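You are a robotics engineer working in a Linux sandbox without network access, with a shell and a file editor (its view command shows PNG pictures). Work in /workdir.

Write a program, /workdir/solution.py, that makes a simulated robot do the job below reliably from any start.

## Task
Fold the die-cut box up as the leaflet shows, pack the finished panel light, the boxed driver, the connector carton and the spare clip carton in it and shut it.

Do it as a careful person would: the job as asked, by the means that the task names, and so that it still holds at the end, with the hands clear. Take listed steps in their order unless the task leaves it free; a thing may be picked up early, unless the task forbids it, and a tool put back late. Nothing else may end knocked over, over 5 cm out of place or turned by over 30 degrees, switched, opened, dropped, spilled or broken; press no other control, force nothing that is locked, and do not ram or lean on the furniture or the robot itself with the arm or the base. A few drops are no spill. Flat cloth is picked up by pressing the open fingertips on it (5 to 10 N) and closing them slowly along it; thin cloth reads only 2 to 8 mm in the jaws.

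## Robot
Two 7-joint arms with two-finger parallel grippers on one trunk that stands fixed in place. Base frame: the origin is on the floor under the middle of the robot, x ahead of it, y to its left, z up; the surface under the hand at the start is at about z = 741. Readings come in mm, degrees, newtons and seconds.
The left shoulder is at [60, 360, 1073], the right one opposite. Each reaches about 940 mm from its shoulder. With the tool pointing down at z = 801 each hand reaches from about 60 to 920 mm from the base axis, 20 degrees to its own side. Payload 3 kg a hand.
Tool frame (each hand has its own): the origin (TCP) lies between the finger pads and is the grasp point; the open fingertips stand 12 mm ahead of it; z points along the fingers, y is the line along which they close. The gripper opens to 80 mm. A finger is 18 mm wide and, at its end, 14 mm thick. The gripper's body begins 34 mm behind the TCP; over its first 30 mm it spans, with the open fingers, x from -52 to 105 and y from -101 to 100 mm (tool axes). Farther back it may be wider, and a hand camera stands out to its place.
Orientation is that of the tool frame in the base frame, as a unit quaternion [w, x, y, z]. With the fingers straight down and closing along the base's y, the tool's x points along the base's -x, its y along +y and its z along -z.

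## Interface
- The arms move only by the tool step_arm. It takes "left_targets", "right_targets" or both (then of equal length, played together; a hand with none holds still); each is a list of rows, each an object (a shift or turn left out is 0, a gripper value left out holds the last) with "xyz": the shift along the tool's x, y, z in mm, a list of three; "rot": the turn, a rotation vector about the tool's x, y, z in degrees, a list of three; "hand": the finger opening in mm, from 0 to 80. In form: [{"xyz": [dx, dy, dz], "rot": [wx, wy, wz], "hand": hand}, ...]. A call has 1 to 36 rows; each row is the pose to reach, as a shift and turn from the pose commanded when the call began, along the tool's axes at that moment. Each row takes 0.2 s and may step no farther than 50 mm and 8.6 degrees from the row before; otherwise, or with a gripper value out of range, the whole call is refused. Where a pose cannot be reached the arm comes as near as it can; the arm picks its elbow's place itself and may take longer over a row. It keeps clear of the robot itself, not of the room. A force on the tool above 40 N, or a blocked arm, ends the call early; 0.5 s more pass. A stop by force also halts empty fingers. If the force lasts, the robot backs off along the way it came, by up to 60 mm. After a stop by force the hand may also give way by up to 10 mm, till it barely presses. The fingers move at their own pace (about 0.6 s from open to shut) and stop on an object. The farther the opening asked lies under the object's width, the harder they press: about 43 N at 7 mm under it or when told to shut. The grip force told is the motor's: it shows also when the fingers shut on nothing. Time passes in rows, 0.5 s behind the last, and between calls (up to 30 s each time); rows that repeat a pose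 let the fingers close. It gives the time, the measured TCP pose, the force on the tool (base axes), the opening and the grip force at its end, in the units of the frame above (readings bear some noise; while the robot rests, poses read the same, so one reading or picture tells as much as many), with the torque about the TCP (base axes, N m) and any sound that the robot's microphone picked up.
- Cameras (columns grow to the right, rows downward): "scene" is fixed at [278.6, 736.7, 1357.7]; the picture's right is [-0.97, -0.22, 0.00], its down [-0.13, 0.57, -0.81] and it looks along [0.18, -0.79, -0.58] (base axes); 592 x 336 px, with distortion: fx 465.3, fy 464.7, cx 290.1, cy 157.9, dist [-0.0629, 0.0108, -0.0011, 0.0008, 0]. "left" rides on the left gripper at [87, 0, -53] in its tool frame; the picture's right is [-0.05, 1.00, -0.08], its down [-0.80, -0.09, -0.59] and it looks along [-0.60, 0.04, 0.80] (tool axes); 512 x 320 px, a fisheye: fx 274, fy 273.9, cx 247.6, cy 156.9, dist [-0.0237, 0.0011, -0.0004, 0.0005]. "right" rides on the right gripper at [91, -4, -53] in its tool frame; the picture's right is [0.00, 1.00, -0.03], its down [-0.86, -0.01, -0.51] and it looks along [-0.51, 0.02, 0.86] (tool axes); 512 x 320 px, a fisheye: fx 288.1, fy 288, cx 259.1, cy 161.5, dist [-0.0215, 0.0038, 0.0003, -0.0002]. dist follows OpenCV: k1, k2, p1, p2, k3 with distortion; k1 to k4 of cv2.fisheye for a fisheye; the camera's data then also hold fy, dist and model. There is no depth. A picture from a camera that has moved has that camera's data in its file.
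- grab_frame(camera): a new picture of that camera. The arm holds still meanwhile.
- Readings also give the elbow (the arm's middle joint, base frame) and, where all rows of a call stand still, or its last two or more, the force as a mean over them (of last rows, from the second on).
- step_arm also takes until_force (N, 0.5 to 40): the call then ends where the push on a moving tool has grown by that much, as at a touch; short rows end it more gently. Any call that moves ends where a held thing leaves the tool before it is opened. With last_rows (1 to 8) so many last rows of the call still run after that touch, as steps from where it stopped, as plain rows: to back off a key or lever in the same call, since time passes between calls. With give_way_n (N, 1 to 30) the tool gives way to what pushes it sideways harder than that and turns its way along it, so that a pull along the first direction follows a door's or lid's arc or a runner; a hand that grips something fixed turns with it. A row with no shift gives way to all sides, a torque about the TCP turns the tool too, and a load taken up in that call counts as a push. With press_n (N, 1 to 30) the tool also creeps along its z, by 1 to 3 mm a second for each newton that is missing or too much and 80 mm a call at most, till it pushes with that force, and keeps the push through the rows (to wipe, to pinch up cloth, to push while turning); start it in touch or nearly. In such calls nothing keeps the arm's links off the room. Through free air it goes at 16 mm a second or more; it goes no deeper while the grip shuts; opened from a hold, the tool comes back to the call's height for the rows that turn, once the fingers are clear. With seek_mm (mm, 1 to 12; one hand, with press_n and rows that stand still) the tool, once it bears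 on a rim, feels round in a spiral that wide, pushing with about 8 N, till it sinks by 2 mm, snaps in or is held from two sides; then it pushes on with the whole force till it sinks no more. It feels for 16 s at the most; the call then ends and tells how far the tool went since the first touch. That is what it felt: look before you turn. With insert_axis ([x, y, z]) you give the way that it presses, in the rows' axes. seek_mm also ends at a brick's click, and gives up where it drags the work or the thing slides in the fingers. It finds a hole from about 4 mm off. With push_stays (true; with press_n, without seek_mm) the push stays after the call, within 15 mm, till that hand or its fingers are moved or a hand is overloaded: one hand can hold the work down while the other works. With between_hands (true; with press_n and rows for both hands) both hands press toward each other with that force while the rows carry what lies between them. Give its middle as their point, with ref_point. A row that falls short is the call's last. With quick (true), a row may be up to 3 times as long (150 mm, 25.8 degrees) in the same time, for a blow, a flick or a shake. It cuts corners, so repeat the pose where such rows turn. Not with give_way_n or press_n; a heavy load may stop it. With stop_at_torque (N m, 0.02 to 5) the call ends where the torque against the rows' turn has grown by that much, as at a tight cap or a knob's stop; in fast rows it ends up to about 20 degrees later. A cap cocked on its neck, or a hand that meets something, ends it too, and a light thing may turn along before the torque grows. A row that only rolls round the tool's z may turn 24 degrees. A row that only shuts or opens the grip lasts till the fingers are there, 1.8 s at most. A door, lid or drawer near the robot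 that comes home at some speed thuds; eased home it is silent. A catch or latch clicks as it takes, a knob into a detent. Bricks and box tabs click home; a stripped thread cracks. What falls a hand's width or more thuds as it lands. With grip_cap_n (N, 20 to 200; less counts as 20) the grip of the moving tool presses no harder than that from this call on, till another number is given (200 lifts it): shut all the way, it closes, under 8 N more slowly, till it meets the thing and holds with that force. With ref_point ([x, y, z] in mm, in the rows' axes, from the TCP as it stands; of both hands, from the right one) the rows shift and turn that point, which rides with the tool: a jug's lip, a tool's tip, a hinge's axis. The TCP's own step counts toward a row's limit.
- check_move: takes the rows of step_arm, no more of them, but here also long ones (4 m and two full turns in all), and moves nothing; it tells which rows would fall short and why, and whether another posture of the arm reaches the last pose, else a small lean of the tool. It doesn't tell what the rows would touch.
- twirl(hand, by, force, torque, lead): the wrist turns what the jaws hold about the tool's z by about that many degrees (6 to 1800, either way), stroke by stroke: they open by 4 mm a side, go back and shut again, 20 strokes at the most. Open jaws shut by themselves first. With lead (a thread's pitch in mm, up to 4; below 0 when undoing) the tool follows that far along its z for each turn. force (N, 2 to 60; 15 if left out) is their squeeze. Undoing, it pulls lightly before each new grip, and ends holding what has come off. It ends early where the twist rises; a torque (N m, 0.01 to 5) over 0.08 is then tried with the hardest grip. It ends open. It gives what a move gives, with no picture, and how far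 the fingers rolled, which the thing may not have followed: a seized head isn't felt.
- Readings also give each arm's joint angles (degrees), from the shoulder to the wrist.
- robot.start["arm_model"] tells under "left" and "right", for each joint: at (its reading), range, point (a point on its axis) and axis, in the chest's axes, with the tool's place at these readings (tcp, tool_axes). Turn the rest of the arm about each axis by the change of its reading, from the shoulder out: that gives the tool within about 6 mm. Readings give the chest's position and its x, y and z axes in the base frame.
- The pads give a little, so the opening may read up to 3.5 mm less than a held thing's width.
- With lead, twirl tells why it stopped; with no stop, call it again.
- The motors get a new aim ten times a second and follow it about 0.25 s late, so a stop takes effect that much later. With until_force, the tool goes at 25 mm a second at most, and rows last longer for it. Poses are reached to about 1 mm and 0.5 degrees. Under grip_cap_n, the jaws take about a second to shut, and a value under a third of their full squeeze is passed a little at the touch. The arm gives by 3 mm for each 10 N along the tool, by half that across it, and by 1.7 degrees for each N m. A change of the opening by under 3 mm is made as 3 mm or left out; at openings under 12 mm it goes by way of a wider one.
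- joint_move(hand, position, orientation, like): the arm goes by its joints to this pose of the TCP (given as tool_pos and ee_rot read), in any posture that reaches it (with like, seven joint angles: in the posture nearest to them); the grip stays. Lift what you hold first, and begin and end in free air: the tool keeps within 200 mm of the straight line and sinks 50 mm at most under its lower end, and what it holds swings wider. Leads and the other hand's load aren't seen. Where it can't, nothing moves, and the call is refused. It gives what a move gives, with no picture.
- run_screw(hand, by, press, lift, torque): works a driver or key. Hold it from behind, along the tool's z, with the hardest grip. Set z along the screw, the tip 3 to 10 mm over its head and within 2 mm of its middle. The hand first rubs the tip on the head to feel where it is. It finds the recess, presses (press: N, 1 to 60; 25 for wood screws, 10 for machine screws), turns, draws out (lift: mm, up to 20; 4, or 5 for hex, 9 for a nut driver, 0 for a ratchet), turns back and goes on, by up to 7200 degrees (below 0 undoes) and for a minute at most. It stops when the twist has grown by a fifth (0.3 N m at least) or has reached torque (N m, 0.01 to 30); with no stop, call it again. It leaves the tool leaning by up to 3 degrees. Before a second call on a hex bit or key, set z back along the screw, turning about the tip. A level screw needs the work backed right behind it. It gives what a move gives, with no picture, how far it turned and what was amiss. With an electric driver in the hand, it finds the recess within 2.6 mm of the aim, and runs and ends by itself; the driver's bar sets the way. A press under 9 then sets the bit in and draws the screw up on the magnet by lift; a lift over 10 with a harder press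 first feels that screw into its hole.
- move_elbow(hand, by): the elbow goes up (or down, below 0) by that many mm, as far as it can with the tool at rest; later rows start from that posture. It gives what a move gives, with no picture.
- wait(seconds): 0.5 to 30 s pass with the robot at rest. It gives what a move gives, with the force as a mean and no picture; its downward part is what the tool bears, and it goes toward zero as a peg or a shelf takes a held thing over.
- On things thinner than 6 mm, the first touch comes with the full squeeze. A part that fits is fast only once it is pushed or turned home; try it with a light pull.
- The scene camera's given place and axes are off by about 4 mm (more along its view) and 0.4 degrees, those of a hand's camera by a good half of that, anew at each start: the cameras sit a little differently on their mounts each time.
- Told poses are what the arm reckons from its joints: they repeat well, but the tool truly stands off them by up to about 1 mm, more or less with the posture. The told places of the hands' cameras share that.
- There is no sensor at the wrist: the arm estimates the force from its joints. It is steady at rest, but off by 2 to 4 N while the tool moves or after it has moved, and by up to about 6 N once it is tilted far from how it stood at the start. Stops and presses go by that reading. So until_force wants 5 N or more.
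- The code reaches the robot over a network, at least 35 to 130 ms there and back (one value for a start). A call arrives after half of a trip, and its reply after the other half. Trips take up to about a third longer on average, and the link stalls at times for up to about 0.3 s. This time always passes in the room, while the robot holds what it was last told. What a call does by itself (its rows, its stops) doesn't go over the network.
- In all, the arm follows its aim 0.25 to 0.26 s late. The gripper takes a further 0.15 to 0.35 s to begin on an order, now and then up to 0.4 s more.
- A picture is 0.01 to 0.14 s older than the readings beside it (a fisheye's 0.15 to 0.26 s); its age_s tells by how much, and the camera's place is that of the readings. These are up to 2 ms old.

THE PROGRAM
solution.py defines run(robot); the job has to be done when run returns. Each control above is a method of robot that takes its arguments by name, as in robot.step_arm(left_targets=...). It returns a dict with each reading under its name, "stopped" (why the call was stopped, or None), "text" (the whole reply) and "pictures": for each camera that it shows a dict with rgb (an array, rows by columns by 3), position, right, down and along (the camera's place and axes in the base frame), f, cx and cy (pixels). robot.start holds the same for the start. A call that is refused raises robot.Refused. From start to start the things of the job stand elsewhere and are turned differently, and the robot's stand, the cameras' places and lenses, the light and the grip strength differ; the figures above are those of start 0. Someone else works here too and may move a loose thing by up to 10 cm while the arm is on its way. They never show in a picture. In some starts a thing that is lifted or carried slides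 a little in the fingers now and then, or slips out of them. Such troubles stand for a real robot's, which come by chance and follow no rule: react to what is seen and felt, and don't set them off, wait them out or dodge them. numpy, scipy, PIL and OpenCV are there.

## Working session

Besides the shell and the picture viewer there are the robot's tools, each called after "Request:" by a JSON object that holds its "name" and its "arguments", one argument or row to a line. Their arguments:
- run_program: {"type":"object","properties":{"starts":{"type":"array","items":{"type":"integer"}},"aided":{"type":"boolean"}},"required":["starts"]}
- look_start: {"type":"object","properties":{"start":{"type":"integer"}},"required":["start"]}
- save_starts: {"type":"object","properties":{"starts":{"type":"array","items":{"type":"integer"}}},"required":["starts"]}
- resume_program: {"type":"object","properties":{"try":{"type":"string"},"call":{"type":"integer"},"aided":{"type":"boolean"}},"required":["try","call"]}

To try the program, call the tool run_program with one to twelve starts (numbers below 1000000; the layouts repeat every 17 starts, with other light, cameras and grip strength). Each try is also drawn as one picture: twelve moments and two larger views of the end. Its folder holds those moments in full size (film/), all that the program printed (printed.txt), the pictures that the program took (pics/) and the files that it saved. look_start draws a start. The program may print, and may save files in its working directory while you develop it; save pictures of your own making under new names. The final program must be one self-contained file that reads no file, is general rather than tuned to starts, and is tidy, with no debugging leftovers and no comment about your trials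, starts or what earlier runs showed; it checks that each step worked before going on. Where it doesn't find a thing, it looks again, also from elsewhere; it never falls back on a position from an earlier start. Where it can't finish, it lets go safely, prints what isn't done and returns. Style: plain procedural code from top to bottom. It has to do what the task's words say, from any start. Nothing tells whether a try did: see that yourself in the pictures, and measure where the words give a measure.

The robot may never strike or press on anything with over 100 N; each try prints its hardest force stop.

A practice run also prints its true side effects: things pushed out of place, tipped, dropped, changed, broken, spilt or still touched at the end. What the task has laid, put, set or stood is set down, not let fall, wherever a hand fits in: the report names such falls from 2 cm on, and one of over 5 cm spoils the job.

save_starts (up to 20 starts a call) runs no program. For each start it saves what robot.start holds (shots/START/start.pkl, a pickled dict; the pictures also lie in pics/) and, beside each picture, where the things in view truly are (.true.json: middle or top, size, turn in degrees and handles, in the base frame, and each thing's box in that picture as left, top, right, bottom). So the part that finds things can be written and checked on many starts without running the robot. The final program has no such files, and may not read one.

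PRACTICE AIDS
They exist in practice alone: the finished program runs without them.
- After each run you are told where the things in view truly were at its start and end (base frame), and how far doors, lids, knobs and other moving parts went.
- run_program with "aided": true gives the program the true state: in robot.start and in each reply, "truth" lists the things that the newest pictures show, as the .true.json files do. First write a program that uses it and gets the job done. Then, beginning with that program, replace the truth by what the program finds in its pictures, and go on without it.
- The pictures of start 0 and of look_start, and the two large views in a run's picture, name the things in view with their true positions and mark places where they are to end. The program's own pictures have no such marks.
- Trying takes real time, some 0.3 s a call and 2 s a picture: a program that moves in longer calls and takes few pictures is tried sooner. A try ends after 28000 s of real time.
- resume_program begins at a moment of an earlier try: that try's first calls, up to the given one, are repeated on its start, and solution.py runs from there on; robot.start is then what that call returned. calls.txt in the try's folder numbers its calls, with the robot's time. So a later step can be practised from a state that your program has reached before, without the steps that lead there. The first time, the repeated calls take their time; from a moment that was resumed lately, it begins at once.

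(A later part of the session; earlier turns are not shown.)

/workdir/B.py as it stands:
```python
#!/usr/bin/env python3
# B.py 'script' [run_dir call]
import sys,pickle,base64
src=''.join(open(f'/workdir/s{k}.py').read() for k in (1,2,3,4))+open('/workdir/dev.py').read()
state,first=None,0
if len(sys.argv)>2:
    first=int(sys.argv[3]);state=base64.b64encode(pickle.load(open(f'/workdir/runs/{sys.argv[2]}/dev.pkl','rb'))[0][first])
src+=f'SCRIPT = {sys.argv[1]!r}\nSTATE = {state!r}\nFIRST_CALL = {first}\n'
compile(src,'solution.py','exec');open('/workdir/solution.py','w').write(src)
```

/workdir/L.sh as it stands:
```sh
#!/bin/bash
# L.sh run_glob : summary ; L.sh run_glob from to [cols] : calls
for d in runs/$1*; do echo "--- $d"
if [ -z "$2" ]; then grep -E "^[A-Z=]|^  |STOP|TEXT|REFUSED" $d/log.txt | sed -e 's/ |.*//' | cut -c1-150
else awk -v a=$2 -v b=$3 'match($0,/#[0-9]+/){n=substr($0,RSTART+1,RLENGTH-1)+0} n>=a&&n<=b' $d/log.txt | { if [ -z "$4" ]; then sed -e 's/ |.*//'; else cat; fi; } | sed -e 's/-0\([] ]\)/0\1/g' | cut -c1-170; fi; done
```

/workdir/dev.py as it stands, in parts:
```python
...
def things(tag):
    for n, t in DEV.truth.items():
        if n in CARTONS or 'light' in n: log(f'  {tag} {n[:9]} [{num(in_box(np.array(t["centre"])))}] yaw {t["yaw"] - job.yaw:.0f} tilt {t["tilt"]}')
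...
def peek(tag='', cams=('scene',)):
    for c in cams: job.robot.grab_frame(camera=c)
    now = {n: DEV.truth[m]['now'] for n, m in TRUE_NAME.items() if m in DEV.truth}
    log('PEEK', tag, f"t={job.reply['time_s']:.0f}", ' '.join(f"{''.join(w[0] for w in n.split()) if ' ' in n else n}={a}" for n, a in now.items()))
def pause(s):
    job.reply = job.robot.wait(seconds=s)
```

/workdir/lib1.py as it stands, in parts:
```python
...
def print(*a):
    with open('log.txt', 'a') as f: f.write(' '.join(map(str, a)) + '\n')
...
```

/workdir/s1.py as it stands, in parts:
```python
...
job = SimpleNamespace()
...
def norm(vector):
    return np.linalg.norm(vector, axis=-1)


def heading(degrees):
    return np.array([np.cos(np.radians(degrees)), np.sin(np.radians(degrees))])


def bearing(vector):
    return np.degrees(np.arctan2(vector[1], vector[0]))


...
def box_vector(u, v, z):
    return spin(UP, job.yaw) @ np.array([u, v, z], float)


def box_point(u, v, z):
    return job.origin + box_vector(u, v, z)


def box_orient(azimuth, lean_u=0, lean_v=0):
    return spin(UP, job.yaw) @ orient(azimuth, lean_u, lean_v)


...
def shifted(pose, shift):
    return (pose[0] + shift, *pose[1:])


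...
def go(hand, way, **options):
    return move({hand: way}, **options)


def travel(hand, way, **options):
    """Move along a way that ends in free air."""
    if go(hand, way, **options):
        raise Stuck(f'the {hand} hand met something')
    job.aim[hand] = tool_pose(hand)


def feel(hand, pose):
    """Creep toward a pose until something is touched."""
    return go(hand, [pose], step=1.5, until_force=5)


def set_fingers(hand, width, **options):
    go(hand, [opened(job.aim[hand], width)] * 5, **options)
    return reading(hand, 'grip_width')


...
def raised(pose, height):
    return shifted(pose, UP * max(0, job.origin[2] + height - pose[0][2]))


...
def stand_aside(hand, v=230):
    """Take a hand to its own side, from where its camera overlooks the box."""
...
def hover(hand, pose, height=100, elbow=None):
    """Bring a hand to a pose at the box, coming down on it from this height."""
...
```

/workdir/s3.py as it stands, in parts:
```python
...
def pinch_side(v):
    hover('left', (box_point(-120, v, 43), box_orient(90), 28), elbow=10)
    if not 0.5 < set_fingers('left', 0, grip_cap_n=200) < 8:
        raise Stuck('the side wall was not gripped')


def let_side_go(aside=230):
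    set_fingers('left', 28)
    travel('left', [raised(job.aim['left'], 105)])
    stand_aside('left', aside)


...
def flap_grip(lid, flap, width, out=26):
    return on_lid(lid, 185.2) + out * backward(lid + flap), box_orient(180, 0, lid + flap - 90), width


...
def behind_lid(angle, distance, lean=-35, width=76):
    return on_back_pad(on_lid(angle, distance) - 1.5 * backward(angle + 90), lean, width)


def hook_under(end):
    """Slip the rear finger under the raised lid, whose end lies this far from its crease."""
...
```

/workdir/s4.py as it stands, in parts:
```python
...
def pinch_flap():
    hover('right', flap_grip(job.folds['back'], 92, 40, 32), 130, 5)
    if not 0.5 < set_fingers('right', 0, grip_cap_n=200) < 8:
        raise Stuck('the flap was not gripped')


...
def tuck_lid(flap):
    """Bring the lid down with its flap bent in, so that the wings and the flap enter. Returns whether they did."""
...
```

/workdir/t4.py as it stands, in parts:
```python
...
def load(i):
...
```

Request:
{"name": "resume_program", "arguments": {
  "try": "073_start5",
  "call": 694,
  "aided": true
}}

```text
start 5: the program ran to its end; ended at 1467 s after 60 calls; force stops 0; side effects: pz box lid is still touched; picture: runs/075_start5/film.png
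truly, at the start (base frame, mm): die-cut box middle [608.0, -6.0, 744.0], turned 159.0 degrees; finished panel light middle [645.0, 289.0, 831.0], turned -7.0 degrees; die-cut box inside top [607.0, -8.0, 746.0], turned 159.0 degrees; boxed driver middle [607.0, -486.0, 754.0], turned 68.0 degrees; connector carton middle [671.0, -496.0, 753.0], turned -8.0 degrees; spare clip carton middle [459.0, -470.0, 753.0], turned 168.0 degrees; die-cut box lid flap middle [477.0, -339.0, 744.0], turned to 0.0 degrees (shut 90.0, open 0.0); die-cut box right side middle [472.0, 47.0, 744.0], turned to 0.0 degrees (shut 90.0, open 0.0); die-cut box lid middle [519.0, -232.0, 744.0], turned to 0.0 degrees (shut 90.0, open 0.0); die-cut box right front ear middle [517.0, 162.0, 744.0], turned to 0.0 degrees (shut 90.0, open 0.0); die-cut box left lid wing middle [644.0, -285.0, 744.0], turned to 0.0 degrees (shut 90.0, open 0.0); die-cut box right back ear middle [427.0, -68.0, 744.0], turned to 0.0 degrees (shut 90.0, open 0.0); spring clip middle [572.0, 291.0, 831.0], turned to -0.0 degrees (shut 0.0, open 140.0); die-cut box right lid wing middle [391.0, -186.0, 744.0], turned to 0.0 degrees (shut 90.0, open 0.0); die-cut box front wall middle [653.0, 110.0, 744.0], turned to -0.0 degrees (shut 90.0, open 0.0); die-cut box wall top middle [664.0, 138.0, 744.0], turned to -0.0 degrees (shut 90.0, open 0.0)
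truly, at the end (base frame, mm): die-cut box lid flap middle [547.0, 69.0, 799.0], turned to 91.4 degrees (shut 90.0, open 0.0); die-cut box wall top middle [548.0, 78.0, 798.0], turned to 80.2 degrees (shut 90.0, open 0.0); die-cut box inner wall middle [548.0, 75.0, 772.0], turned to 99.0 degrees (shut 90.0, open 0.0); die-cut box front wall middle [549.0, 82.0, 771.0], turned to 89.5 degrees (shut 90.0, open 0.0); die-cut box lid middle [534.0, -23.0, 809.0], turned to 85.5 degrees (shut 90.0, open 0.0); die-cut box right front ear middle [459.0, 91.0, 771.0], turned to 89.6 degrees (shut 90.0, open 0.0); die-cut box left lid wing middle [649.0, -34.0, 789.0], turned to 89.1 degrees (shut 90.0, open 0.0); die-cut box right lid wing middle [420.0, -1.0, 789.0], turned to 88.1 degrees (shut 90.0, open 0.0); die-cut box left side middle [654.0, -32.0, 771.0], turned to 89.1 degrees (shut 90.0, open 0.0); die-cut box right side middle [417.0, 2.0, 771.0], turned to 89.9 degrees (shut 90.0, open 0.0); die-cut box back wall middle [521.0, -113.0, 771.0], turned to 87.0 degrees (shut 90.0, open 0.0); box leaflet middle [943.0, -35.0, 875.0], turned -106.0 degrees
truly, parts that move: die-cut box lid flap turns from 90 (shut) to 0 (open) degrees: 0 at the start, 0 to 112.3 on the way, 91.4 at the end; die-cut box right side turns from 90 (shut) to 0 (open) degrees: 0 at the start, 0 to 90.2 on the way, 89.9 at the end; die-cut box lid turns from 90 (shut) to 0 (open) degrees: 0 at the start, -2.8 to 85.9 on the way, 85.5 at the end; die-cut box right front ear turns from 90 (shut) to 0 (open) degrees: 0 at the start, 0 to 89.6 on the way, 89.6 at the end; die-cut box left lid wing turns from 90 (shut) to 0 (open) degrees: 0 at the start, 0 to 89.2 on the way, 89.1 at the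 end; die-cut box right back ear turns from 90 (shut) to 0 (open) degrees: 0 at the start, 0 to 90.1 on the way, 90.1 at the end; spring clip turns from 0 (shut) to 140 (open) degrees: -0 at the start, -0 to -0 on the way, -0 at the end; die-cut box right lid wing turns from 90 (shut) to 0 (open) degrees: 0 at the start, 0 to 88.1 on the way, 88.1 at the end
```

```bash
cd /workdir && ./L.sh 075 699 800 | cut -c1-200 | grep -v "let_side\|stand_as\|hover"; grep PEEK runs/075_start5/log.txt | tail -3
```

```text
--- runs/075_start5
 #699 <module> r [1.0 -134.9 258.1] e[1 -1 2] F[-1 -1 0] w3.0/27.4 o[-1 1 -1] 
PEEK top t=1354 front=89.6 ledge=80.1 inner=99.0 back=43.5 lid=9.0 flap=70.3 fw=89.2 fbe=88.7 nw=87.8 nbe=87.9
 #702 <module> r [0.2 -305.8 155.1] e[0 -1 1] F[1 0 1] w39.9/0.0 o[1 2 -1] 
PEEK rest t=1358 front=89.6 ledge=80.1 inner=99.0 back=7.1 lid=-1.8 flap=83.3 fw=89.2 fbe=88.7 nw=87.8 nbe=87.9
 #707 pinch_sid l [-119.6 69.9 42.6] e[0 0 0] F[0 0 1] w3.0/27.3 o[-2 1 1] 
== #707 hook_under 185.2 t=1364 real=38
 #708 hook_unde r [0.7 -340.7 173.0] e[1 0 1] F[-2 1 1] w75.9/0.1 o[-1 2 0] 
 #709 set_elbow r [0.9 -341.1 173.1] e[0 0 0] F[-2 1 1] w75.9/0.0 o[-1 1 1] 
 #710 hook_unde r [0.4 -337.9 76.2] e[0 0 0] F[-3 0 1] w75.9/0.0 o[0 0 2] 
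 #711 hook_unde r [-0.2 -307.5 50.5] e[0 0 1] F[-1 0 0] w75.9/0.4 o[1 1 0] 
 #712 hook_unde r [-0.6 -305.3 50.2] e[-1 -6 1] F[0 2 0] w75.9/0.0 o[1 0 1] touch
 #713 <module> r [-0.6 -48.5 244.8] e[-1 -1 0] F[-1 -2 2] w75.9/0.3 o[1 1 -1] 
 #714 <module> r [-0.8 -42.2 207.2] e[-1 -1 0] F[-1 -2 2] w61.2/0.6 o[0 1 0] 
 #720 tuck_lid r [-0.4 0.9 181.8] e[0 -1 1] F[-1 1 4] w58.5/0.5 o[0 1 0] 
 #721 tuck_lid r [-0.9 41.6 135.4] e[-1 -1 1] F[-1 -1 3] w55.8/1.5 o[0 1 0] 
 #722 tuck_lid r [-0.5 55.8 101.4] e[-1 -1 1] F[2 0 2] w55.5/0.6 o[0 2 0] 
 #723 tuck_lid r [-0.7 60.0 85.4] e[-1 0 1] F[0 3 -2] w55.8/0.6 o[0 2 0] 
PEEK 169 t=1402 front=89.6 ledge=80.1 inner=99.0 back=89.3 lid=79.4 flap=110.6 fs=88.7 fw=89.2 ns=89.9 nw=88.1 nfe=89.6
 #726 <module> r [-0.6 77.0 86.1] e[-1 -1 6] F[0 1 3] w75.6/0.0 o[1 1 0] touch
PEEK 178 t=1405 front=89.5 ledge=80.1 inner=99.0 lid=85.5 flap=93.8 fs=89.0 fw=89.1 ns=89.9 nw=88.1 nfe=89.6
 #729 <module> r [-0.1 74.0 103.5] e[0 0 0] F[0 -2 0] w75.6/0.1 o[1 1 0] 
PEEK off t=1407 front=89.5 ledge=80.1 inner=99.0 back=88.1 lid=80.1 flap=93.6 fs=89.0 fw=89.1 ns=89.9 nw=88.1 nfe=89.6
 #732 <module> r [0.0 77.6 86.8] e[0 0 14] F[-1 2 3] w75.6/0.0 o[1 0 -1] touch
 #733 <module> r [0.3 78.3 85.0] e[0 1 -2] F[-3 0 12] w75.6/0.0 o[1 0 -1] 
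PEEK press 12 t=1413 front=89.5 ledge=80.1 inner=99.0 back=90.3 lid=85.6 flap=93.6 fs=89.0 fw=89.1 ns=89.9 nw=88.1 nfe=89.6
 #736 <module> r [-0.3 72.8 103.1] e[0 0 -5] F[-1 2 1] w75.6/0.0 o[1 0 -1] 
PEEK off t=1416 front=89.5 ledge=80.1 inner=99.0 back=86.8 lid=81.8 flap=92.2 fs=89.0 fw=89.1 ns=89.9 nw=88.1 nfe=89.6
PEEK +20 t=1437 front=89.6 ledge=80.1 inner=99.0 back=86.8 lid=81.9 flap=92.2 fs=89.0 fw=89.1 ns=89.9 nw=88.0 nfe=89.6
 #742 <module> r [-0.3 87.2 87.1] e[0 -1 15] F[-3 -1 4] w75.6/0.0 o[1 1 -1] touch
 #743 <module> r [-0.3 88.5 84.9] e[0 1 -2] F[-6 -6 25] w76.5/2.1 o[1 1 -1] 
PEEK press 25 t=1443 front=89.5 ledge=80.2 inner=99.0 back=90.5 lid=85.5 flap=93.8 fs=89.1 ns=89.9 nw=88.1 nfe=89.6 nbe=90.1
 #746 <module> r [-0.2 73.8 95.6] e[0 1 -13] F[0 1 0] w75.6/0.1 o[1 1 -1] 
PEEK off t=1446 front=89.5 ledge=80.2 inner=99.0 back=87.0 lid=85.5 flap=91.4 fs=89.1 fw=89.1 ns=89.9 nw=88.1 nfe=89.6
PEEK +20 t=1467 front=89.5 ledge=80.2 inner=99.0 back=87.0 lid=85.5 flap=91.4 fs=89.1 fw=89.1 ns=89.9 nw=88.1 nfe=89.6
DONE
LOOK #754 end [535 -16 743 -8.4] err[0.1 -0.9 -0.4 -0.2] fro=90 led=80 inn=99 bac=87 lid=86 fla=91 fs=89 fw=89 ns=90 nw=88 nfe=90 
  end finished  [25 -10 20] yaw 180 tilt 180
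  end boxed dri [-88 -57 14] yaw 90 tilt 0
  end connector [-90 71 13] yaw 0 tilt 0
  end spare cli [-88 13 13] yaw 180 tilt 0
PEEK press 25 t=1443 front=89.5 ledge=80.2 inner=99.0 back=90.5 lid=85.5 flap=93.8 fs=89.1 ns=89.9 nw=88.1 nfe=89.6 nbe=90.1
PEEK off t=1446 front=89.5 ledge=80.2 inner=99.0 back=87.0 lid=85.5 flap=91.4 fs=89.1 fw=89.1 ns=89.9 nw=88.1 nfe=89.6
PEEK +20 t=1467 front=89.5 ledge=80.2 inner=99.0 back=87.0 lid=85.5 flap=91.4 fs=89.1 fw=89.1 ns=89.9 nw=88.1 nfe=89.6
```

```bash
cd /workdir && ./L.sh 073_start5 628 692 | cut -c1-140
```

```text
--- runs/073_start5
 #628 set_elbow r [0.7 -348.0 124.6] e[0 0 0] F[-1 1 1] w39.9/0.1 o[1 0 0] 
 #629 stand_asi r [0.4 -368.9 204.6] e[0 0 0] F[0 1 1] w39.9/0.1 o[1 -1 -1] 
 #630 stand_asi r [30.2 -229.8 235.2] e[0 0 0] F[-2 1 1] w79.8/0.1 o[0 0 0] 
== #630 pack_cartons t=1205 real=1696
LOOK #634 lr 0.61 [534 -16 743 -8.3] err[0.7 -0.1 -0.4 0.8] fro=90 led=80 inn=99 bac=3 lid=-3 fla=91 fw=89 fbe=89 nw=88 nbe=88 
== #634 pack_carton boxed driver 0 -24 t=1207 real=1699
 #635 spot_cart r [48.3 -547.7 179.1] e[-1 -1 -1] F[0 2 2] w79.8/0.0 o[-1 1 0] 
 #636 set_elbow r [47.7 -547.3 179.1] e[-1 0 0] F[0 2 2] w79.8/0.0 o[0 -1 0] 
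FIND boxed dri [577 -564] 69 h22 s0.92 err[1.0 0.4 1]
 #639 take_cart r [122.0 -536.1 150.1] e[0 0 0] F[2 1 2] w79.8/0.1 o[0 -2 0] 
 #640 take_cart r [121.7 -535.6 50.1] e[0 0 0] F[0 1 2] w79.8/0.1 o[0 -1 0] 
 #641 take_cart r [121.3 -536.1 19.5] e[0 0 -1] F[0 1 1] w79.8/0.1 o[-1 -1 0] 
 #642 take_cart r [121.4 -536.1 19.2] e[0 0 -1] F[0 1 1] w68.7/16.5 o[-1 -1 0] 
 #643 take_cart r [121.6 -535.9 94.6] e[0 0 0] F[-2 2 1] w68.7/16.4 o[-1 -1 0] 
 #644 lower_car r [-87.6 -24.1 95.2] e[-1 0 -3] F[-1 -1 1] w68.7/15.8 o[0 1 -1] 
 #645 lower_car r [-87.4 -23.9 85.8] e[-1 0 -2] F[0 0 2] w68.7/15.8 o[0 0 -1] 
 #646 lower_car r [-86.5 -24.8 31.6] e[0 -1 -2] F[1 0 1] w68.7/16.3 o[0 1 -1] 
 #647 lower_car r [-87.7 -24.5 22.2] e[-1 0 3] F[-2 1 2] w68.7/15.8 o[0 1 -1] touch
 #648 lower_car r [-87.7 -24.5 22.2] e[0 0 0] F[-2 1 2] w73.8/0.0 o[0 1 -1] 
 #649 lower_car r [-87.2 -25.0 95.0] e[0 -1 0] F[-1 0 -2] w73.8/0.0 o[0 0 -1] 
 #650 nudge r [-86.6 33.3 75.2] e[0 0 0] F[-1 0 2] w45.6/0.0 o[0 1 -1] 
 #651 nudge r [-86.4 33.3 26.1] e[0 0 0] F[-2 1 2] w0.0/17.8 o[-1 1 -1] 
 #652 nudge r [-85.8 -4.3 26.5] e[1 1 0] F[-2 0 2] w0.0/18.2 o[-1 1 -1] 
 #653 nudge r [-86.5 -1.1 94.6] e[0 0 0] F[0 0 -1] w0.0/17.5 o[0 1 -1] 
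== #653 pack_carton connector carton 1 38 t=1251 real=1740
 #654 spot_cart r [137.6 -469.7 178.8] e[1 0 -1] F[-2 2 1] w80.1/0.0 o[-1 2 -1] 
FIND connector [672 -496] -8 h20 s1.10 err[1.1 -0.3 0]
 #657 take_cart r [206.1 -454.6 150.8] e[0 1 1] F[-1 1 2] w52.2/0.0 o[0 1 0] 
 #658 take_cart r [206.5 -455.4 50.5] e[0 0 0] F[1 0 2] w49.2/0.0 o[1 0 0] 
 #659 take_cart r [206.0 -456.1 19.6] e[0 -1 0] F[-1 2 1] w49.2/0.0 o[1 0 0] 
 #660 take_cart r [205.9 -455.8 19.6] e[0 -1 0] F[0 0 -1] w29.1/16.0 o[1 0 0] 
 #661 take_cart r [205.1 -456.4 94.6] e[-1 -1 0] F[-1 1 1] w29.1/15.9 o[0 0 0] 
 #662 lower_car r [-89.2 36.0 95.8] e[-3 -2 -2] F[-1 0 2] w29.1/16.1 o[1 0 0] 
 #663 lower_car r [-89.2 36.5 85.9] e[-3 -1 -2] F[-2 1 0] w29.1/16.9 o[1 0 0] 
 #664 lower_car r [-89.3 36.5 31.6] e[-3 -1 -2] F[-2 0 2] w29.1/16.0 o[1 0 0] 
 #665 lower_car r [-89.1 36.2 23.5] e[-3 -2 4] F[-2 2 2] w29.1/16.0 o[1 0 0] touch
 #666 lower_car r [-89.1 36.2 23.5] e[0 0 0] F[-2 2 2] w34.2/0.1 o[1 0 0] 
 #667 lower_car r [-89.1 36.3 94.8] e[0 0 0] F[-1 1 0] w34.2/0.1 o[1 0 0] 
 #668 nudge r [-86.6 1.7 75.5] e[0 0 0] F[0 1 2] w0.0/2.9 o[2 1 0] 
 #669 nudge r [-86.0 1.7 25.8] e[0 0 0] F[-2 0 1] w0.0/2.9 o[2 1 0] 
 #670 nudge r [-86.7 34.8 25.5] e[0 0 -1] F[-1 1 0] w0.0/3.1 o[2 1 0] 
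 #671 nudge r [-87.0 31.1 94.8] e[-1 0 0] F[-1 1 -1] w0.0/3.0 o[2 1 -1] 
== #671 pack_carton spare clip carton 1 15 t=1296 real=1782
 #672 spot_cart r [-67.4 -540.0 182.1] e[1 0 2] F[1 0 2] w80.1/0.0 o[2 1 -1] 
 #673 set_elbow r [-67.9 -539.7 182.1] e[0 0 0] F[-1 0 2] w80.1/0.1 o[1 0 0] 
FIND spare cli [462 -541] 169 h20 s0.97 err[1.6 0.4 0]
 #676 take_cart r [4.8 -529.8 149.5] e[1 0 -1] F[1 0 0] w54.0/0.0 o[1 1 0] 
 #677 take_cart r [4.4 -529.6 50.1] e[0 0 0] F[-1 0 2] w54.0/0.0 o[1 1 0] 
 #678 take_cart r [3.9 -530.2 19.9] e[0 0 0] F[-1 0 0] w54.0/0.0 o[1 1 0] 
 #679 take_cart r [4.0 -530.0 20.0] e[0 0 0] F[0 1 0] w33.0/15.7 o[1 1 0] 
 #680 take_cart r [3.0 -529.8 94.2] e[-1 0 -1] F[0 2 1] w33.0/16.5 o[1 1 -1] 
 #681 lower_car r [-88.6 15.0 96.4] e[-2 0 -2] F[1 -1 1] w33.0/16.1 o[1 1 0] 
 #682 lower_car r [-88.2 15.0 87.2] e[-2 0 -1] F[0 1 0] w33.0/16.1 o[1 0 -1] 
 #683 lower_car r [-88.4 14.3 32.8] e[-2 -1 -1] F[-1 -1 0] w33.0/15.5 o[1 1 0] 
 #684 lower_car r [-88.0 14.8 23.4] e[-1 0 4] F[-1 1 0] w33.0/15.6 o[1 0 0] touch
 #685 lower_car r [-87.9 14.9 23.5] e[0 0 0] F[-1 1 0] w38.1/0.1 o[1 0 0] 
 #686 lower_car r [-88.3 14.4 95.1] e[0 0 0] F[-2 0 0] w38.1/0.1 o[0 1 -1] 
 #687 stand_asi r [-88.3 -134.9 124.6] e[0 0 0] F[-1 3 -1] w38.1/0.0 o[1 1 0] 
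 #688 set_elbow r [-88.5 -134.5 124.8] e[0 0 0] F[-2 1 -1] w38.1/0.0 o[1 1 0] 
 #689 stand_asi r [-87.7 -155.6 204.6] e[1 -1 0] F[0 1 2] w38.1/0.0 o[2 1 0] 
 #690 stand_asi r [30.2 -229.5 235.4] e[0 0 0] F[-1 1 1] w79.5/0.1 o[1 2 -1] 
```

```bash
cd /workdir
cat > x1.py <<'E'
C=('left','right')
up=box_orient(180)
hover('left',(box_point(-88,58,60),up,0))
set_fingers('left',0)
feel('left',(box_point(-88,58,30),up))
p=job.aim['left']
go('left',[p]*3+[shifted(p,box_vector(0,-10,0))],press_n=5,step=2)
stand_aside('left')
peek('carton',C);things('c')
pinch_side(70)
pinch_flap()
top=60
go('right', [flap_grip(top * t, 92 - 67 * t, 0, 32) for t in np.linspace(0, 1, 16)])
peek('top',('scene','left'))
travel('right', [flap_grip(a, f, 0, 32) for a,f in np.linspace((top,25),(19,58), 10)] + [flap_grip(16, 58, 40, 32)] * 4 + [flap_grip(16, 58, 40, 90)])
peek('rest',('scene','left'))
hook_under(185.2)
def astride_corner(angle, flap, slack=0):
    reach = np.array([45.2, 1.5]) + 26 * heading(flap) + 1.5 * heading(flap - 90)
    return behind_lid(angle, 140, angle - 180 + bearing(reach), norm(reach) + slack)
go('right', [behind_lid(angle, np.interp(angle, (5, 30, 90), (174, 168, 160))) for angle in np.linspace(5, 100, 28)])
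peek('100',('scene','left'))
go('right', [behind_lid(102, 150, -45), astride_corner(105, 65, 12), astride_corner(108, 80), astride_corner(110, 96)], step=8)
let_side_go(320)
peek('110',('scene','left'))
tuck_lid(106)
peek('169',C)
go('right', [behind_lid(angle, 140, -10) for angle in np.linspace(169,181, 12)], until_force=12, step=4)
go('right', [job.aim['right']] * 12, press_n=12)
peek(f'press',C)
travel('right', [raised(job.aim['right'], 130)], step=8)
peek('off',C);pause(20);peek('+20',C)
stand_aside('right')
E
./B.py "$(cat x1.py)" 073_start5 694
```

```text
(no output)
```

Request:
{"name": "resume_program", "arguments": {
  "try": "073_start5",
  "call": 694,
  "aided": true
}}

```text
start 5: the program ran to its end; ended at 1455 s after 61 calls; force stops 0; side effects: none; picture: runs/076_start5/film.png
truly, at the start (base frame, mm): die-cut box middle [608.0, -6.0, 744.0], turned 159.0 degrees; finished panel light middle [645.0, 289.0, 831.0], turned -7.0 degrees; die-cut box inside top [607.0, -8.0, 746.0], turned 159.0 degrees; boxed driver middle [607.0, -486.0, 754.0], turned 68.0 degrees; connector carton middle [671.0, -496.0, 753.0], turned -8.0 degrees; spare clip carton middle [459.0, -470.0, 753.0], turned 168.0 degrees; die-cut box lid flap middle [477.0, -339.0, 744.0], turned to 0.0 degrees (shut 90.0, open 0.0); die-cut box right side middle [472.0, 47.0, 744.0], turned to 0.0 degrees (shut 90.0, open 0.0); die-cut box lid middle [519.0, -232.0, 744.0], turned to 0.0 degrees (shut 90.0, open 0.0); die-cut box right front ear middle [517.0, 162.0, 744.0], turned to 0.0 degrees (shut 90.0, open 0.0); die-cut box left lid wing middle [644.0, -285.0, 744.0], turned to 0.0 degrees (shut 90.0, open 0.0); die-cut box right back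 ear middle [427.0, -68.0, 744.0], turned to 0.0 degrees (shut 90.0, open 0.0); spring clip middle [572.0, 291.0, 831.0], turned to -0.0 degrees (shut 0.0, open 140.0); die-cut box right lid wing middle [391.0, -186.0, 744.0], turned to 0.0 degrees (shut 90.0, open 0.0); die-cut box front wall middle [653.0, 110.0, 744.0], turned to -0.0 degrees (shut 90.0, open 0.0); die-cut box wall top middle [664.0, 138.0, 744.0], turned to -0.0 degrees (shut 90.0, open 0.0)
truly, at the end (base frame, mm): die-cut box back wall middle [520.0, -112.0, 771.0], turned to 87.5 degrees (shut 90.0, open 0.0); die-cut box lid middle [533.0, -21.0, 799.0], turned to 91.3 degrees (shut 90.0, open 0.0); die-cut box wall top middle [548.0, 79.0, 798.0], turned to 80.1 degrees (shut 90.0, open 0.0); die-cut box front wall middle [549.0, 83.0, 771.0], turned to 89.6 degrees (shut 90.0, open 0.0); die-cut box lid flap middle [547.0, 71.0, 779.0], turned to 88.3 degrees (shut 90.0, open 0.0); die-cut box left side middle [653.0, -31.0, 771.0], turned to 89.5 degrees (shut 90.0, open 0.0); die-cut box right lid wing middle [420.0, -1.0, 778.0], turned to 88.1 degrees (shut 90.0, open 0.0); die-cut box right side middle [416.0, 3.0, 771.0], turned to 89.8 degrees (shut 90.0, open 0.0)
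truly, parts that move: die-cut box lid flap turns from 90 (shut) to 0 (open) degrees: 0 at the start, 0 to 108.8 on the way, 88.3 at the end; die-cut box right side turns from 90 (shut) to 0 (open) degrees: 0 at the start, 0 to 90.2 on the way, 89.8 at the end; die-cut box lid turns from 90 (shut) to 0 (open) degrees: 0 at the start, -2.8 to 92.1 on the way, 91.3 at the end; die-cut box right front ear turns from 90 (shut) to 0 (open) degrees: 0 at the start, 0 to 89.6 on the way, 89.6 at the end; die-cut box left lid wing turns from 90 (shut) to 0 (open) degrees: 0 at the start, 0 to 89.2 on the way, 89.1 at the end; die-cut box right back ear turns from 90 (shut) to 0 (open) degrees: 0 at the start, 0 to 90 on the way, 89.5 at the end; spring clip turns from 0 (shut) to 140 (open) degrees: -0 at the start, -0 to -0 on the way, -0 at the end; die-cut box right lid wing turns from 90 (shut) to 0 (open) degrees: 0 at the start, 0 to 88.1 on the way, 88.1 at the end
```

```bash
cd /workdir && ./L.sh 076 694 800 | cut -c1-200 | grep -v "let_side\|stand_as\|hover\|set_elb"
```

```text
--- runs/076_start5
 #697 <module> l [-88.0 58.2 60.6] e[0 0 0] F[0 0 0] w0.0/21.0 o[0 2 0] 
 #698 <module> l [-87.4 58.1 35.0] e[1 0 5] F[1 1 1] w0.0/21.3 o[0 1 0] touch
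 #699 <module> l [-86.9 49.1 34.6] e[1 1 0] F[-1 5 7] w0.0/21.2 o[0 1 0] 
PEEK carton t=1360 front=89.6 ledge=80.1 inner=99.0 back=3.3 lid=-2.8 flap=91.4 fw=89.2 fbe=88.7 nw=87.8 nbe=87.9
  c finished  [24 -13 20] yaw 179 tilt 180
  c boxed dri [-90 -57 14] yaw 89 tilt 0
  c connector [-90 64 13] yaw -1 tilt 0
  c spare cli [-89 14 13] yaw 179 tilt 0
 #707 pinch_sid l [-119.6 70.0 42.6] e[0 0 0] F[-1 1 1] w2.7/27.2 o[-1 2 -1] 
 #711 pinch_fla r [-0.4 -333.8 33.4] e[0 0 0] F[-1 1 2] w3.0/26.9 o[1 1 1] 
 #712 <module> r [-1.1 -219.6 240.1] e[-1 0 0] F[-2 1 -1] w2.7/26.8 o[1 1 2] 
PEEK top t=1379 front=89.6 ledge=80.1 inner=99.0 back=51.3 lid=8.9 flap=23.3 fw=89.2 ns=89.9 nw=87.8 nbe=87.9
 #715 <module> r [-0.0 -351.8 153.6] e[0 0 0] F[-1 3 1] w39.9/0.0 o[1 0 0] 
PEEK rest t=1383 front=89.6 ledge=80.1 inner=99.0 back=12.7 lid=-1.2 flap=57.4 fw=89.2 ns=89.8 nw=87.8 nbe=87.9
== #717 hook_under 185.2 t=1383 real=74
 #718 hook_unde r [-0.5 -340.5 172.4] e[-1 1 0] F[-2 -1 1] w75.9/0.2 o[0 1 0] 
 #720 hook_unde r [0.2 -337.8 76.1] e[0 0 0] F[-1 0 2] w75.9/0.1 o[-1 1 0] 
 #721 hook_unde r [0.5 -307.8 50.1] e[0 -1 0] F[-2 0 2] w75.9/0.0 o[0 1 0] 
 #722 hook_unde r [0.2 -303.4 49.6] e[0 -4 1] F[-2 -4 1] w75.9/0.5 o[-1 1 0] touch
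 #723 <module> r [-0.3 -47.7 245.1] e[0 0 1] F[0 -1 2] w75.9/0.1 o[0 0 0] 
PEEK 100 t=1399 front=89.6 ledge=80.1 inner=99.0 back=88.6 lid=10.6 flap=73.9 fw=89.2 ns=89.8 nw=87.8 nbe=89.5
 #726 <module> r [-0.5 -39.0 213.1] e[-1 -1 1] F[0 1 2] w51.6/0.3 o[-1 1 0] 
PEEK 110 t=1408 ledge=80.1 back=90.5 lid=17.8 flap=97.8 fs=88.7 fw=89.2 fbe=90.0 ns=89.9 nw=87.8 nbe=90.0
 #734 tuck_lid r [-1.0 5.9 186.2] e[-1 -1 1] F[0 2 2] w48.9/0.6 o[-1 -1 0] 
 #735 tuck_lid r [-1.7 47.5 138.6] e[-2 0 2] F[0 1 4] w49.2/0.9 o[0 -1 1] 
 #736 tuck_lid r [-1.5 62.6 103.0] e[-2 0 1] F[1 0 1] w49.2/1.2 o[0 0 0] 
 #737 tuck_lid r [-1.9 66.5 85.6] e[-2 0 1] F[-1 1 3] w49.2/1.7 o[0 -1 1] 
PEEK 169 t=1419 front=89.5 ledge=80.1 inner=99.0 back=88.0 lid=80.8 flap=102.3 fs=88.7 fw=89.1 ns=89.8 nw=88.0 nfe=89.6
 #740 <module> r [-1.9 77.7 74.1] e[-2 0 2] F[-1 0 3] w76.2/0.1 o[0 0 1] 
 #741 <module> r [-1.8 78.8 71.6] e[-2 1 -1] F[-3 -1 12] w76.2/0.1 o[0 0 1] 
PEEK press t=1426 front=89.6 ledge=80.1 inner=99.0 back=90.5 lid=91.6 flap=88.8 fs=89.5 ns=89.8 nw=88.1 nfe=89.6
 #744 <module> r [-2.2 78.5 124.6] e[0 0 -5] F[0 2 2] w76.2/0.1 o[1 0 1] 
PEEK off t=1428 front=89.6 ledge=80.1 inner=99.0 back=87.5 lid=91.3 flap=88.3 fs=89.5 ns=89.8 nw=88.1 nfe=89.6
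PEEK +20 t=1449 front=89.6 ledge=80.1 inner=99.0 back=87.5 lid=91.3 flap=88.3 fs=89.5 ns=89.8 nw=88.1 nfe=89.6 nbe=89.5
DONE
LOOK #755 end [535 -16 743 -8.4]  fro=90 led=80 inn=99 bac=88 lid=91 fla=88 fs=90 ns=90 nw=88 
```

```bash
cd /workdir
cat t8.py | head -60; cat kin.py; python3 - <<'E'
import json,glob
edge={0:None,1:330,2:290,3:470,4:400,5:430,6:450,7:370,8:415,9:440,10:385,11:335,12:350,13:353,14:485,15:440,16:460}
for s in range(17):
    T={}
    for f in glob.glob(f'shots/{s}/pics/*.true.json'):
        d=json.load(open(f))
        for t in (d if isinstance(d,list) else d.get('things',d)): T[t['name']]=t
    g=lambda n:(tuple(int(x) for x in T[n]['centre'][:2])+(int(T[n]['yaw']),)) if n in T else None
    print(s,edge[s],'box',g('die-cut box'),'lamp',g('finished panel light'),'leaf',g('box leaflet'),g('boxed driver'),g('connector carton'),g('spare clip carton'))
E
```

```text
from opt import *
def corner(t,f=100):
    reach=np.array([55.2,1.5])+26*np.array([np.cos(np.radians(f)),np.sin(np.radians(f))])
    return t,130,t-180+np.degrees(np.arctan2(reach[1],reach[0])),np.hypot(*reach)
def behind(t,r,lean,w):
    a=lambda d:np.array([0,-np.cos(np.radians(d)),np.sin(np.radians(d))])
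    p=np.array([0,-97.5,1.5])+53*a(min(t,90))+r*a(t)-tool(180,(0,lean))@[0,-w/2,12.4]
    return p,180,(0,lean),w
for name,L in (('side70',((-120,70,43),90,(0,0),0)),('side70 lean',((-120,72,43),90,(0,15),0)),('side up',((-120,85,105),90,(0,0),28)),('front',((-60,94,40),180,(0,0),9)),('stop',((0,122,35),90,(0,20),0)),('aside',((30,230,235),90,(0,0),80)),('aside300',((30,300,235),90,(0,0),80))):
    out=[]
    for R in (behind(100,160,-35,76),behind(*corner(105)),behind(*corner(113)),behind(*corner(125)),behind(*corner(169)),behind(181,140,-10,76)):
        m=1e9
        for c in ((480,80),(550,-110),(620,60)):
            a,e=arm('left',c,-9,L,10);b,f=arm('right',c,-9,R,-15)
            m=min(m,(np.linalg.norm(a[:,None,:3]-b[None,:,:3],axis=2)-a[:,None,3]-b[None,:,3]).min())
            if max(e,f)>2: print('reach',name,c,round(e),round(f),np.round(R[0]))
        out.append(round(m))
    print(name,out)
import numpy as np
from scipy.spatial.transform import Rotation as Rot
A=[0,0,0,82.5,-82.5,0,88];Dd=[333,0,316,0,384,0,0];AL=np.radians([0,-90,90,90,-90,90,90])
LO=np.array([-164,-99,-164,6,-164,-33,-209.]);HI=np.array([164,99,164,174,164,179,119.])
def std(h,r):
    s=-1 if h=='left' else 1
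    return np.radians([s*r[0],r[1],s*r[2],-r[3],s*r[4],180-r[5],s*(r[6]+45)])
def frames(h,r):
    q=std(h,r);T=np.eye(4);T[:3,3]=[60,360 if h=='left' else -360,740];F=[]
    for a,d,al,t in zip(A,Dd,AL,q):
        c,s,ca,sa=np.cos(t),np.sin(t),np.cos(al),np.sin(al)
        T=T@np.array([[c,-s,0,a],[s*ca,c*ca,-sa,-d*sa],[s*sa,c*sa,ca,d*ca],[0,0,0,1]]);F.append(T)
    t=np.radians(180+(45 if h=='left' else -45));c,s=np.cos(t),np.sin(t)
    F.append(T@np.array([[c,-s,0,0],[s,c,0,0],[0,0,1,207],[0,0,0,1]]))
    return F
SG={'left':np.array([-1,1,-1,-1,-1,-1,-1]),'right':np.array([1,1,1,-1,1,-1,1])}
def ik(h,p,R,q0=None,q3=0,it=60):
    if q0 is None:
        az=np.degrees(np.arctan2(p[1]-(360 if h=='left' else -360),p[0]-60));s=SG[h][0]
        yaw=np.degrees(np.arctan2(-R[0,1],R[1,1])) if abs(R[2,1])<abs(R[2,0]) else np.degrees(np.arctan2(-R[1,0],-R[0,0]))
        q0=np.array([s*az,30,0,110,0,40,(s*(az-yaw)+225)%360-225.])
    q=np.array(q0,float)
    if q3 is not None:q[2]=q3
    for i in range(it):
        F=frames(h,q);T=F[-1]
        e=np.r_[p-T[:3,3],300*Rot.from_matrix(R@T[:3,:3].T).as_rotvec()]
        if np.linalg.norm(e)<0.2:break
        J=np.array([np.r_[np.cross(f[:3,2],T[:3,3]-f[:3,3]),300*f[:3,2]] for f in F[:7]]).T*SG[h]
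        if q3 is not None:J[:,2]=0
        dq=np.degrees(J.T@np.linalg.solve(J@J.T+200*np.eye(6),e))
        q=np.clip(q+dq*min(1,15/np.abs(dq).max()),LO,HI);q[3]=max(q[3],28)
    return q,np.linalg.norm(e)
def seg(a,b,r,n=5): return [np.r_[np.array(a)+(np.array(b)-np.array(a))*t,r] for t in np.linspace(0,1,n)]
SPH={2:seg([0,0,-220],[0,0,-70],62),3:seg([0,0,-60],[0,0,60],62),4:seg([0,0,-310],[0,0,-210],60)+seg([0,80,-200],[0,80,-60],32,6)+seg([0,60,0],[0,85,0],48,2)+seg([0,25,-180],[0,55,-130],42,2),
 5:seg([0,0,-70],[0,0,10],50)+seg([40,0,0],[88,0,0],48,2),6:seg([0,0,-45],[0,0,80],46,6),
 7:seg([0,-75,-80],[0,75,-80],32,8)+seg([0,-82,-54],[0,82,-54],22,10)+seg([30,0,-120],[60,0,-120],32,2)+seg([87,0,-53],[87,0,-53],21,1)+seg([35,0,-85],[75,0,-60],8,4)}
SPH[7]=[s for s in SPH[7] if s[2]!=-120]
SPH[7]+=seg([-36,0,-75],[-36,0,-75],20,1)
def spheres(h,q,w=80):
    F=frames(h,q);o=[];L=[]
    for k,s in SPH.items():
        s=np.array(s+([x for g in (-1,1) for x in seg([0,g*(w/2+14),-28],[0,g*(w/2+7),3],11,3)]+seg([0,35*SG[h][0]*-1,-125],[0,60*SG[h][0]*-1,-125],32,2) if k==7 else []))
        if h=='left' and k==4:s[:,1]*=-1
        if h=='left' and k==5:s[:,2]*=-1
        o.append(np.c_[s[:,:3]@F[k][:3,:3].T+F[k][:3,3],s[:,3]]);L+=[k+1]*len(s)
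    return np.vstack(o),L
def clearance(qL,qR,wl=80,wr=80):
    a,la=spheres('left',qL,wl);b,lb=spheres('right',qR,wr)
    d=np.linalg.norm(a[:,None,:3]-b[None,:,:3],axis=2)-a[:,None,3]-b[None,:,3]
    i,j=np.unravel_index(d.argmin(),d.shape)
    return round(d.min()),la[i],lb[j]
Z=np.array([0,0,1.])
def unit(v):
    v=np.asarray(v,float);return v/np.linalg.norm(v)
def rot(axis,deg): return Rot.from_rotvec(unit(axis)*np.radians(deg)).as_matrix()
def tool(cam,lean=(0,0)):
    """cam: azimuth of tool x (deg); lean: degrees that the wrist leans toward +u,+v"""
    R=rot(Z,cam)@np.diag([1.,-1,-1]);a=np.hypot(*lean)
    return rot([-lean[1],lean[0],0],a)@R if a else R
def pair(c,L,R):
    c=np.array([c[0],c[1],741.])
    qL,eL=ik('left',c+L[0],tool(*L[1:]));qR,eR=ik('right',c+R[0],tool(*R[1:]))
    return clearance(qL,qR),round(eL),round(eR),qL.round().astype(int).tolist(),qR.round().astype(int).tolist()
def show(name,L,R,cs=((500,50),(500,-140),(590,50),(590,-140))):
    o=[pair(c,L,R) for c in cs]
    print(name.ljust(14),' | '.join(f"{x[0][0]:4d}({x[0][1]}{x[0][2]}) e{x[1]},{x[2]} q4 {x[3][3]},{x[4][3]}" for x in o),'q7',o[0][3][6],o[0][4][6])
def pair2(c,L,R,q3=(0,0)):
    Q=rot(Z,c[2]);o=np.array([c[0],c[1],741.])
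    qL,eL=ik('left',o+Q@np.array(L[0],float),Q@tool(*L[1:3]),q3=q3[0]);qR,eR=ik('right',o+Q@np.array(R[0],float),Q@tool(*R[1:3]),q3=q3[1])
    return clearance(qL,qR,L[3] if len(L)>3 else 0,R[3] if len(R)>3 else 0),round(eL),round(eR),qL.round().astype(int).tolist(),qR.round().astype(int).tolist()
CS=[(470,30),(490,-100),(580,30),(570,-110)]
def show2(name,L,R,yaw=10,q3=(0,0),cs=CS):
    o=[pair2((*c,yaw),L,R,q3) for c in cs]
    print(name.ljust(14),' | '.join(f"{x[0][0]:4d}({x[0][1]}{x[0][2]}) e{x[1]},{x[2]} q4 {x[3][3]},{x[4][3]}" for x in o),'q7',o[0][3][6],o[0][4][6])
0 None box (552, 45, 166) lamp (522, 340, -4) leaf None (542, -375, 158) (326, -329, 51) (408, -363, -94)
1 330 box (594, -31, 175) lamp (540, 247, -3) leaf None (390, -475, -179) (487, -505, 40) (768, -539, 174)
2 290 box (450, 150, -177) lamp (509, 491, -4) leaf None (590, -259, 52) (410, -312, -133) (742, -240, 125)
3 470 box (662, 85, 171) lamp (669, 366, 3) leaf None (934, -261, 78) (757, -503, -8) (749, -401, 81)
4 400 box (590, -99, 151) lamp (666, 219, -6) leaf None (640, -439, -131) (473, -512, -135) (716, -553, 139)
5 430 box (608, -6, 159) lamp (645, 289, -7) leaf None (607, -486, 68) (671, -496, -8) (459, -470, 168)
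6 450 box (651, 77, 142) lamp (642, 366, 2) leaf None (883, -453, -113) (514, -429, 28) (698, -463, 30)
7 370 box (545, 85, -161) lamp (536, 384, 6) leaf None (865, -284, -160) (652, -403, -48) (490, -290, 127)
8 415 box (607, 23, 169) lamp (624, 336, 0) leaf None (572, -496, -91) (840, -404, 8) (561, -387, 99)
9 440 box (674, 55, 176) lamp (609, 308, 6) leaf None (648, -501, -114) (635, -372, 168) (766, -399, 137)
10 385 box (535, 10, -172) lamp (569, 374, 2) leaf None (778, -315, 7) (528, -412, 38) (664, -393, 48)
11 335 box (569, 15, 142) lamp (577, 302, -6) leaf None (638, -348, -177) (360, -449, -175) (456, -406, -8)
12 350 box (546, 13, 170) lamp (522, 382, 4) leaf None (453, -428, -17) (631, -510, -179) (709, -329, -95)
13 353 box (561, 4, -178) lamp (555, 278, 2) leaf None (723, -574, -124) (515, -452, -122) (748, -425, -171)
14 485 box (679, -60, 178) lamp (672, 352, 1) leaf None (908, -394, -175) (882, -334, 29) (660, -492, 32)
15 440 box (572, -99, -179) lamp (630, 195, -3) leaf None (501, -583, -101) (890, -531, -8) (730, -548, 178)
16 460 box (643, -86, 162) lamp (682, 248, -5) leaf None (741, -622, 58) (748, -483, 112) (567, -576, 108)
```

```bash
cd /workdir && tail -14 runs/073_start2/log.txt | cut -c1-230; grep -E "^LOOK|^==|FAIL" runs/073_start4/log.txt | tail -8 | cut -c1-170; cat off.py; cat t7.py
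```

```text
 #107 hover l [-151.2 9.4 25.9] e[0 -1 0] F[0 -1 1] w59.5/0.0 o[-1 -7 22]  | 46 18 -2 153 -76 6 22
 #108 lift_edge l [-151.8 10.5 12.6] e[-0 0 0] F[0 -0 0] w59.5/0.0 o[-0 -6 21]  | 48 21 -4 151 -83 4 29
 #109 lift_edge l [-143.6 10.3 12.2] e[-2 0 -1] F[-7 1 2] w60.5/2.5 o[-0 -6 21]  | 46 21 -4 150 -81 4 26
 #110 lift_edge l [-142.4 11.0 12.3] e[-4 1 -0] F[-11 1 -0] w61.2/4.6 o[1 -5 20]  | 46 21 -3 150 -80 4 24
 #111 lift_edge l [-120.5 10.7 51.9] e[-4 1 0] F[-8 -0 3] w60.9/3.5 o[3 -3 21]  | 37 13 6 155 -57 8 0
 #112 lift_edge l [-165.0 14.1 62.7] e[0 0 -0] F[-1 -0 0] w24.5/0.0 o[3 -2 20]  | 3 17 36 150 -132 1 72
 #113 overlook l [-141.4 19.8 138.1] e[-16 -3 -27] F[-2 -2 -2] w80.1/0.0 o[2 -3 22]  | 104 18 -71 145 -119 -33 119
 #113 TEXT left OOR: row 10 (row 10: joint 6, 7 at its end (1 is at the shoulder); short by 8.0 mm and 7.0 degrees)
FAIL Stuck('a hand cannot reach') move:137 < go:142 < travel:147 < overlook:927 < stand_up:996 < fold_sides:1009 < rest:1583
LOOK #116 end [429 28 748 -8.0] err[-2.0 -2.5 0.4 0.3] ns=41 
  end finished  [15 469 89] yaw 4 tilt 92
  end boxed dri [270 -310 11] yaw 60 tilt 0
  end connector [189 -422 10] yaw -125 tilt 0
  end spare cli [347 -222 10] yaw 133 tilt 0
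== #321 roll_front t=645 real=803
== #332 lock_front t=669 real=843
LOOK #354 lr 0.72 [561 -134 748 -12.6] err[2.1 -0.6 0.4 0.2] fro=90 led=82 inn=97 ffe=90 fbe=92 
== #354 crease_lid t=706 real=906
== #354 shift_tray 50.607437408870055 t=706 real=906
LOOK #368 lr 0.49 [568 51 748 -9.0] err[1.5 -1.4 0.4 -0.2] fro=90 led=82 inn=97 ffe=90 fbe=92 
FAIL Stuck('the box is not where or how it should be') look:639 < shift_tray:1173 < crease_lid:1250 < rest:1583
LOOK #371 end [568 51 748 -9.0] err[1.5 -1.3 0.4 -0.2] fro=90 led=82 inn=97 ffe=90 fbe=92 
import pickle,zlib,sys,time,glob
exec(''.join(open(f'/workdir/s{k}.py').read() for k in (1,2,3,4)))
_d=open('/workdir/dev.py').read()
exec(_d[:_d.index('def log')]+_d[_d.index('def num'):_d.index('class Proxy')]+_d[_d.index('def true_box'):_d.index('def report')])
def looks(run,kind='look'):
    for L in pickle.load(open(f'{run}/dev.pkl','rb'))[1]:
        if L['kind']!=kind: continue
        vars(job).update(pickle.loads(zlib.decompress(L['state'])));DEV.truth=L['truth']
        L['views']=[dict(v,rgb=cv2.GaussianBlur(cv2.imdecode(v['rgb'],1).astype(np.float32),(0,0),0.7),free=cv2.imdecode(v['free'],0).astype(np.float32)) for v in L['views']]
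        yield L
def draw(v,outline=None,K=1.0):
    im=cv2.resize((v['rgb']*(0.6+0.4*v['free'][...,None])).astype(np.uint8)[...,::-1],None,fx=K,fy=K).copy()
    o=outline or box_outline(v,job.origin,job.yaw,job.folds)
    _,s,shown=edge_profiles(v,o,1.5)
    for p,k in zip(o[0][shown],s.max(1)[shown]): cv2.circle(im,tuple(np.round(p*K).astype(int)),1,(0,255,0) if k>0.08 else (0,0,255),-1)
    return im
def sheet(ims,cols):
    ims=ims+[ims[0]*0]*(-len(ims)%cols)
    cv2.imwrite('/workdir/v/a.png',np.vstack([np.hstack(ims[k:k+cols]) for k in range(0,len(ims),cols)]))
if __name__=='__main__':
    ims=[]
    for a in sys.argv[1:]:
        r,ns=a.split(':');ns=list(map(int,ns.split(',')))
        for L in looks(glob.glob(f'runs/{r}*')[0]):
            if L['n'] in ns:
                fit_box(L['views'],L['args'][1:],8);ims+=[draw(v) for v in L['views']]
    sheet(ims,3)
from off import *
for r in sorted(glob.glob('runs/'+sys.argv[1]+'*')):
  for L in looks(r):
    V=L['views'][-len(L['args'][0]):];t0=time.time();cr=L['args'][1:]
    s=fit_box(V,cr,24);t=true_box()
    print(r[5:],L['n'],''.join(v['hand'][0] for v in V),f'{s:.2f}',t and num(np.r_[((job.origin-t[0])@spin(UP,job.yaw))[:2],job.yaw-t[1]],1),[(n,round(job.folds[n]),DEV.truth.get(TRUE_NAME[n],{}).get('now')) for n in cr],f'{time.time()-t0:.1f}s')
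```

```bash
cd /workdir && python3 off.py 073_start4:354,368 073_start5:634
```

```text
(no output)
```

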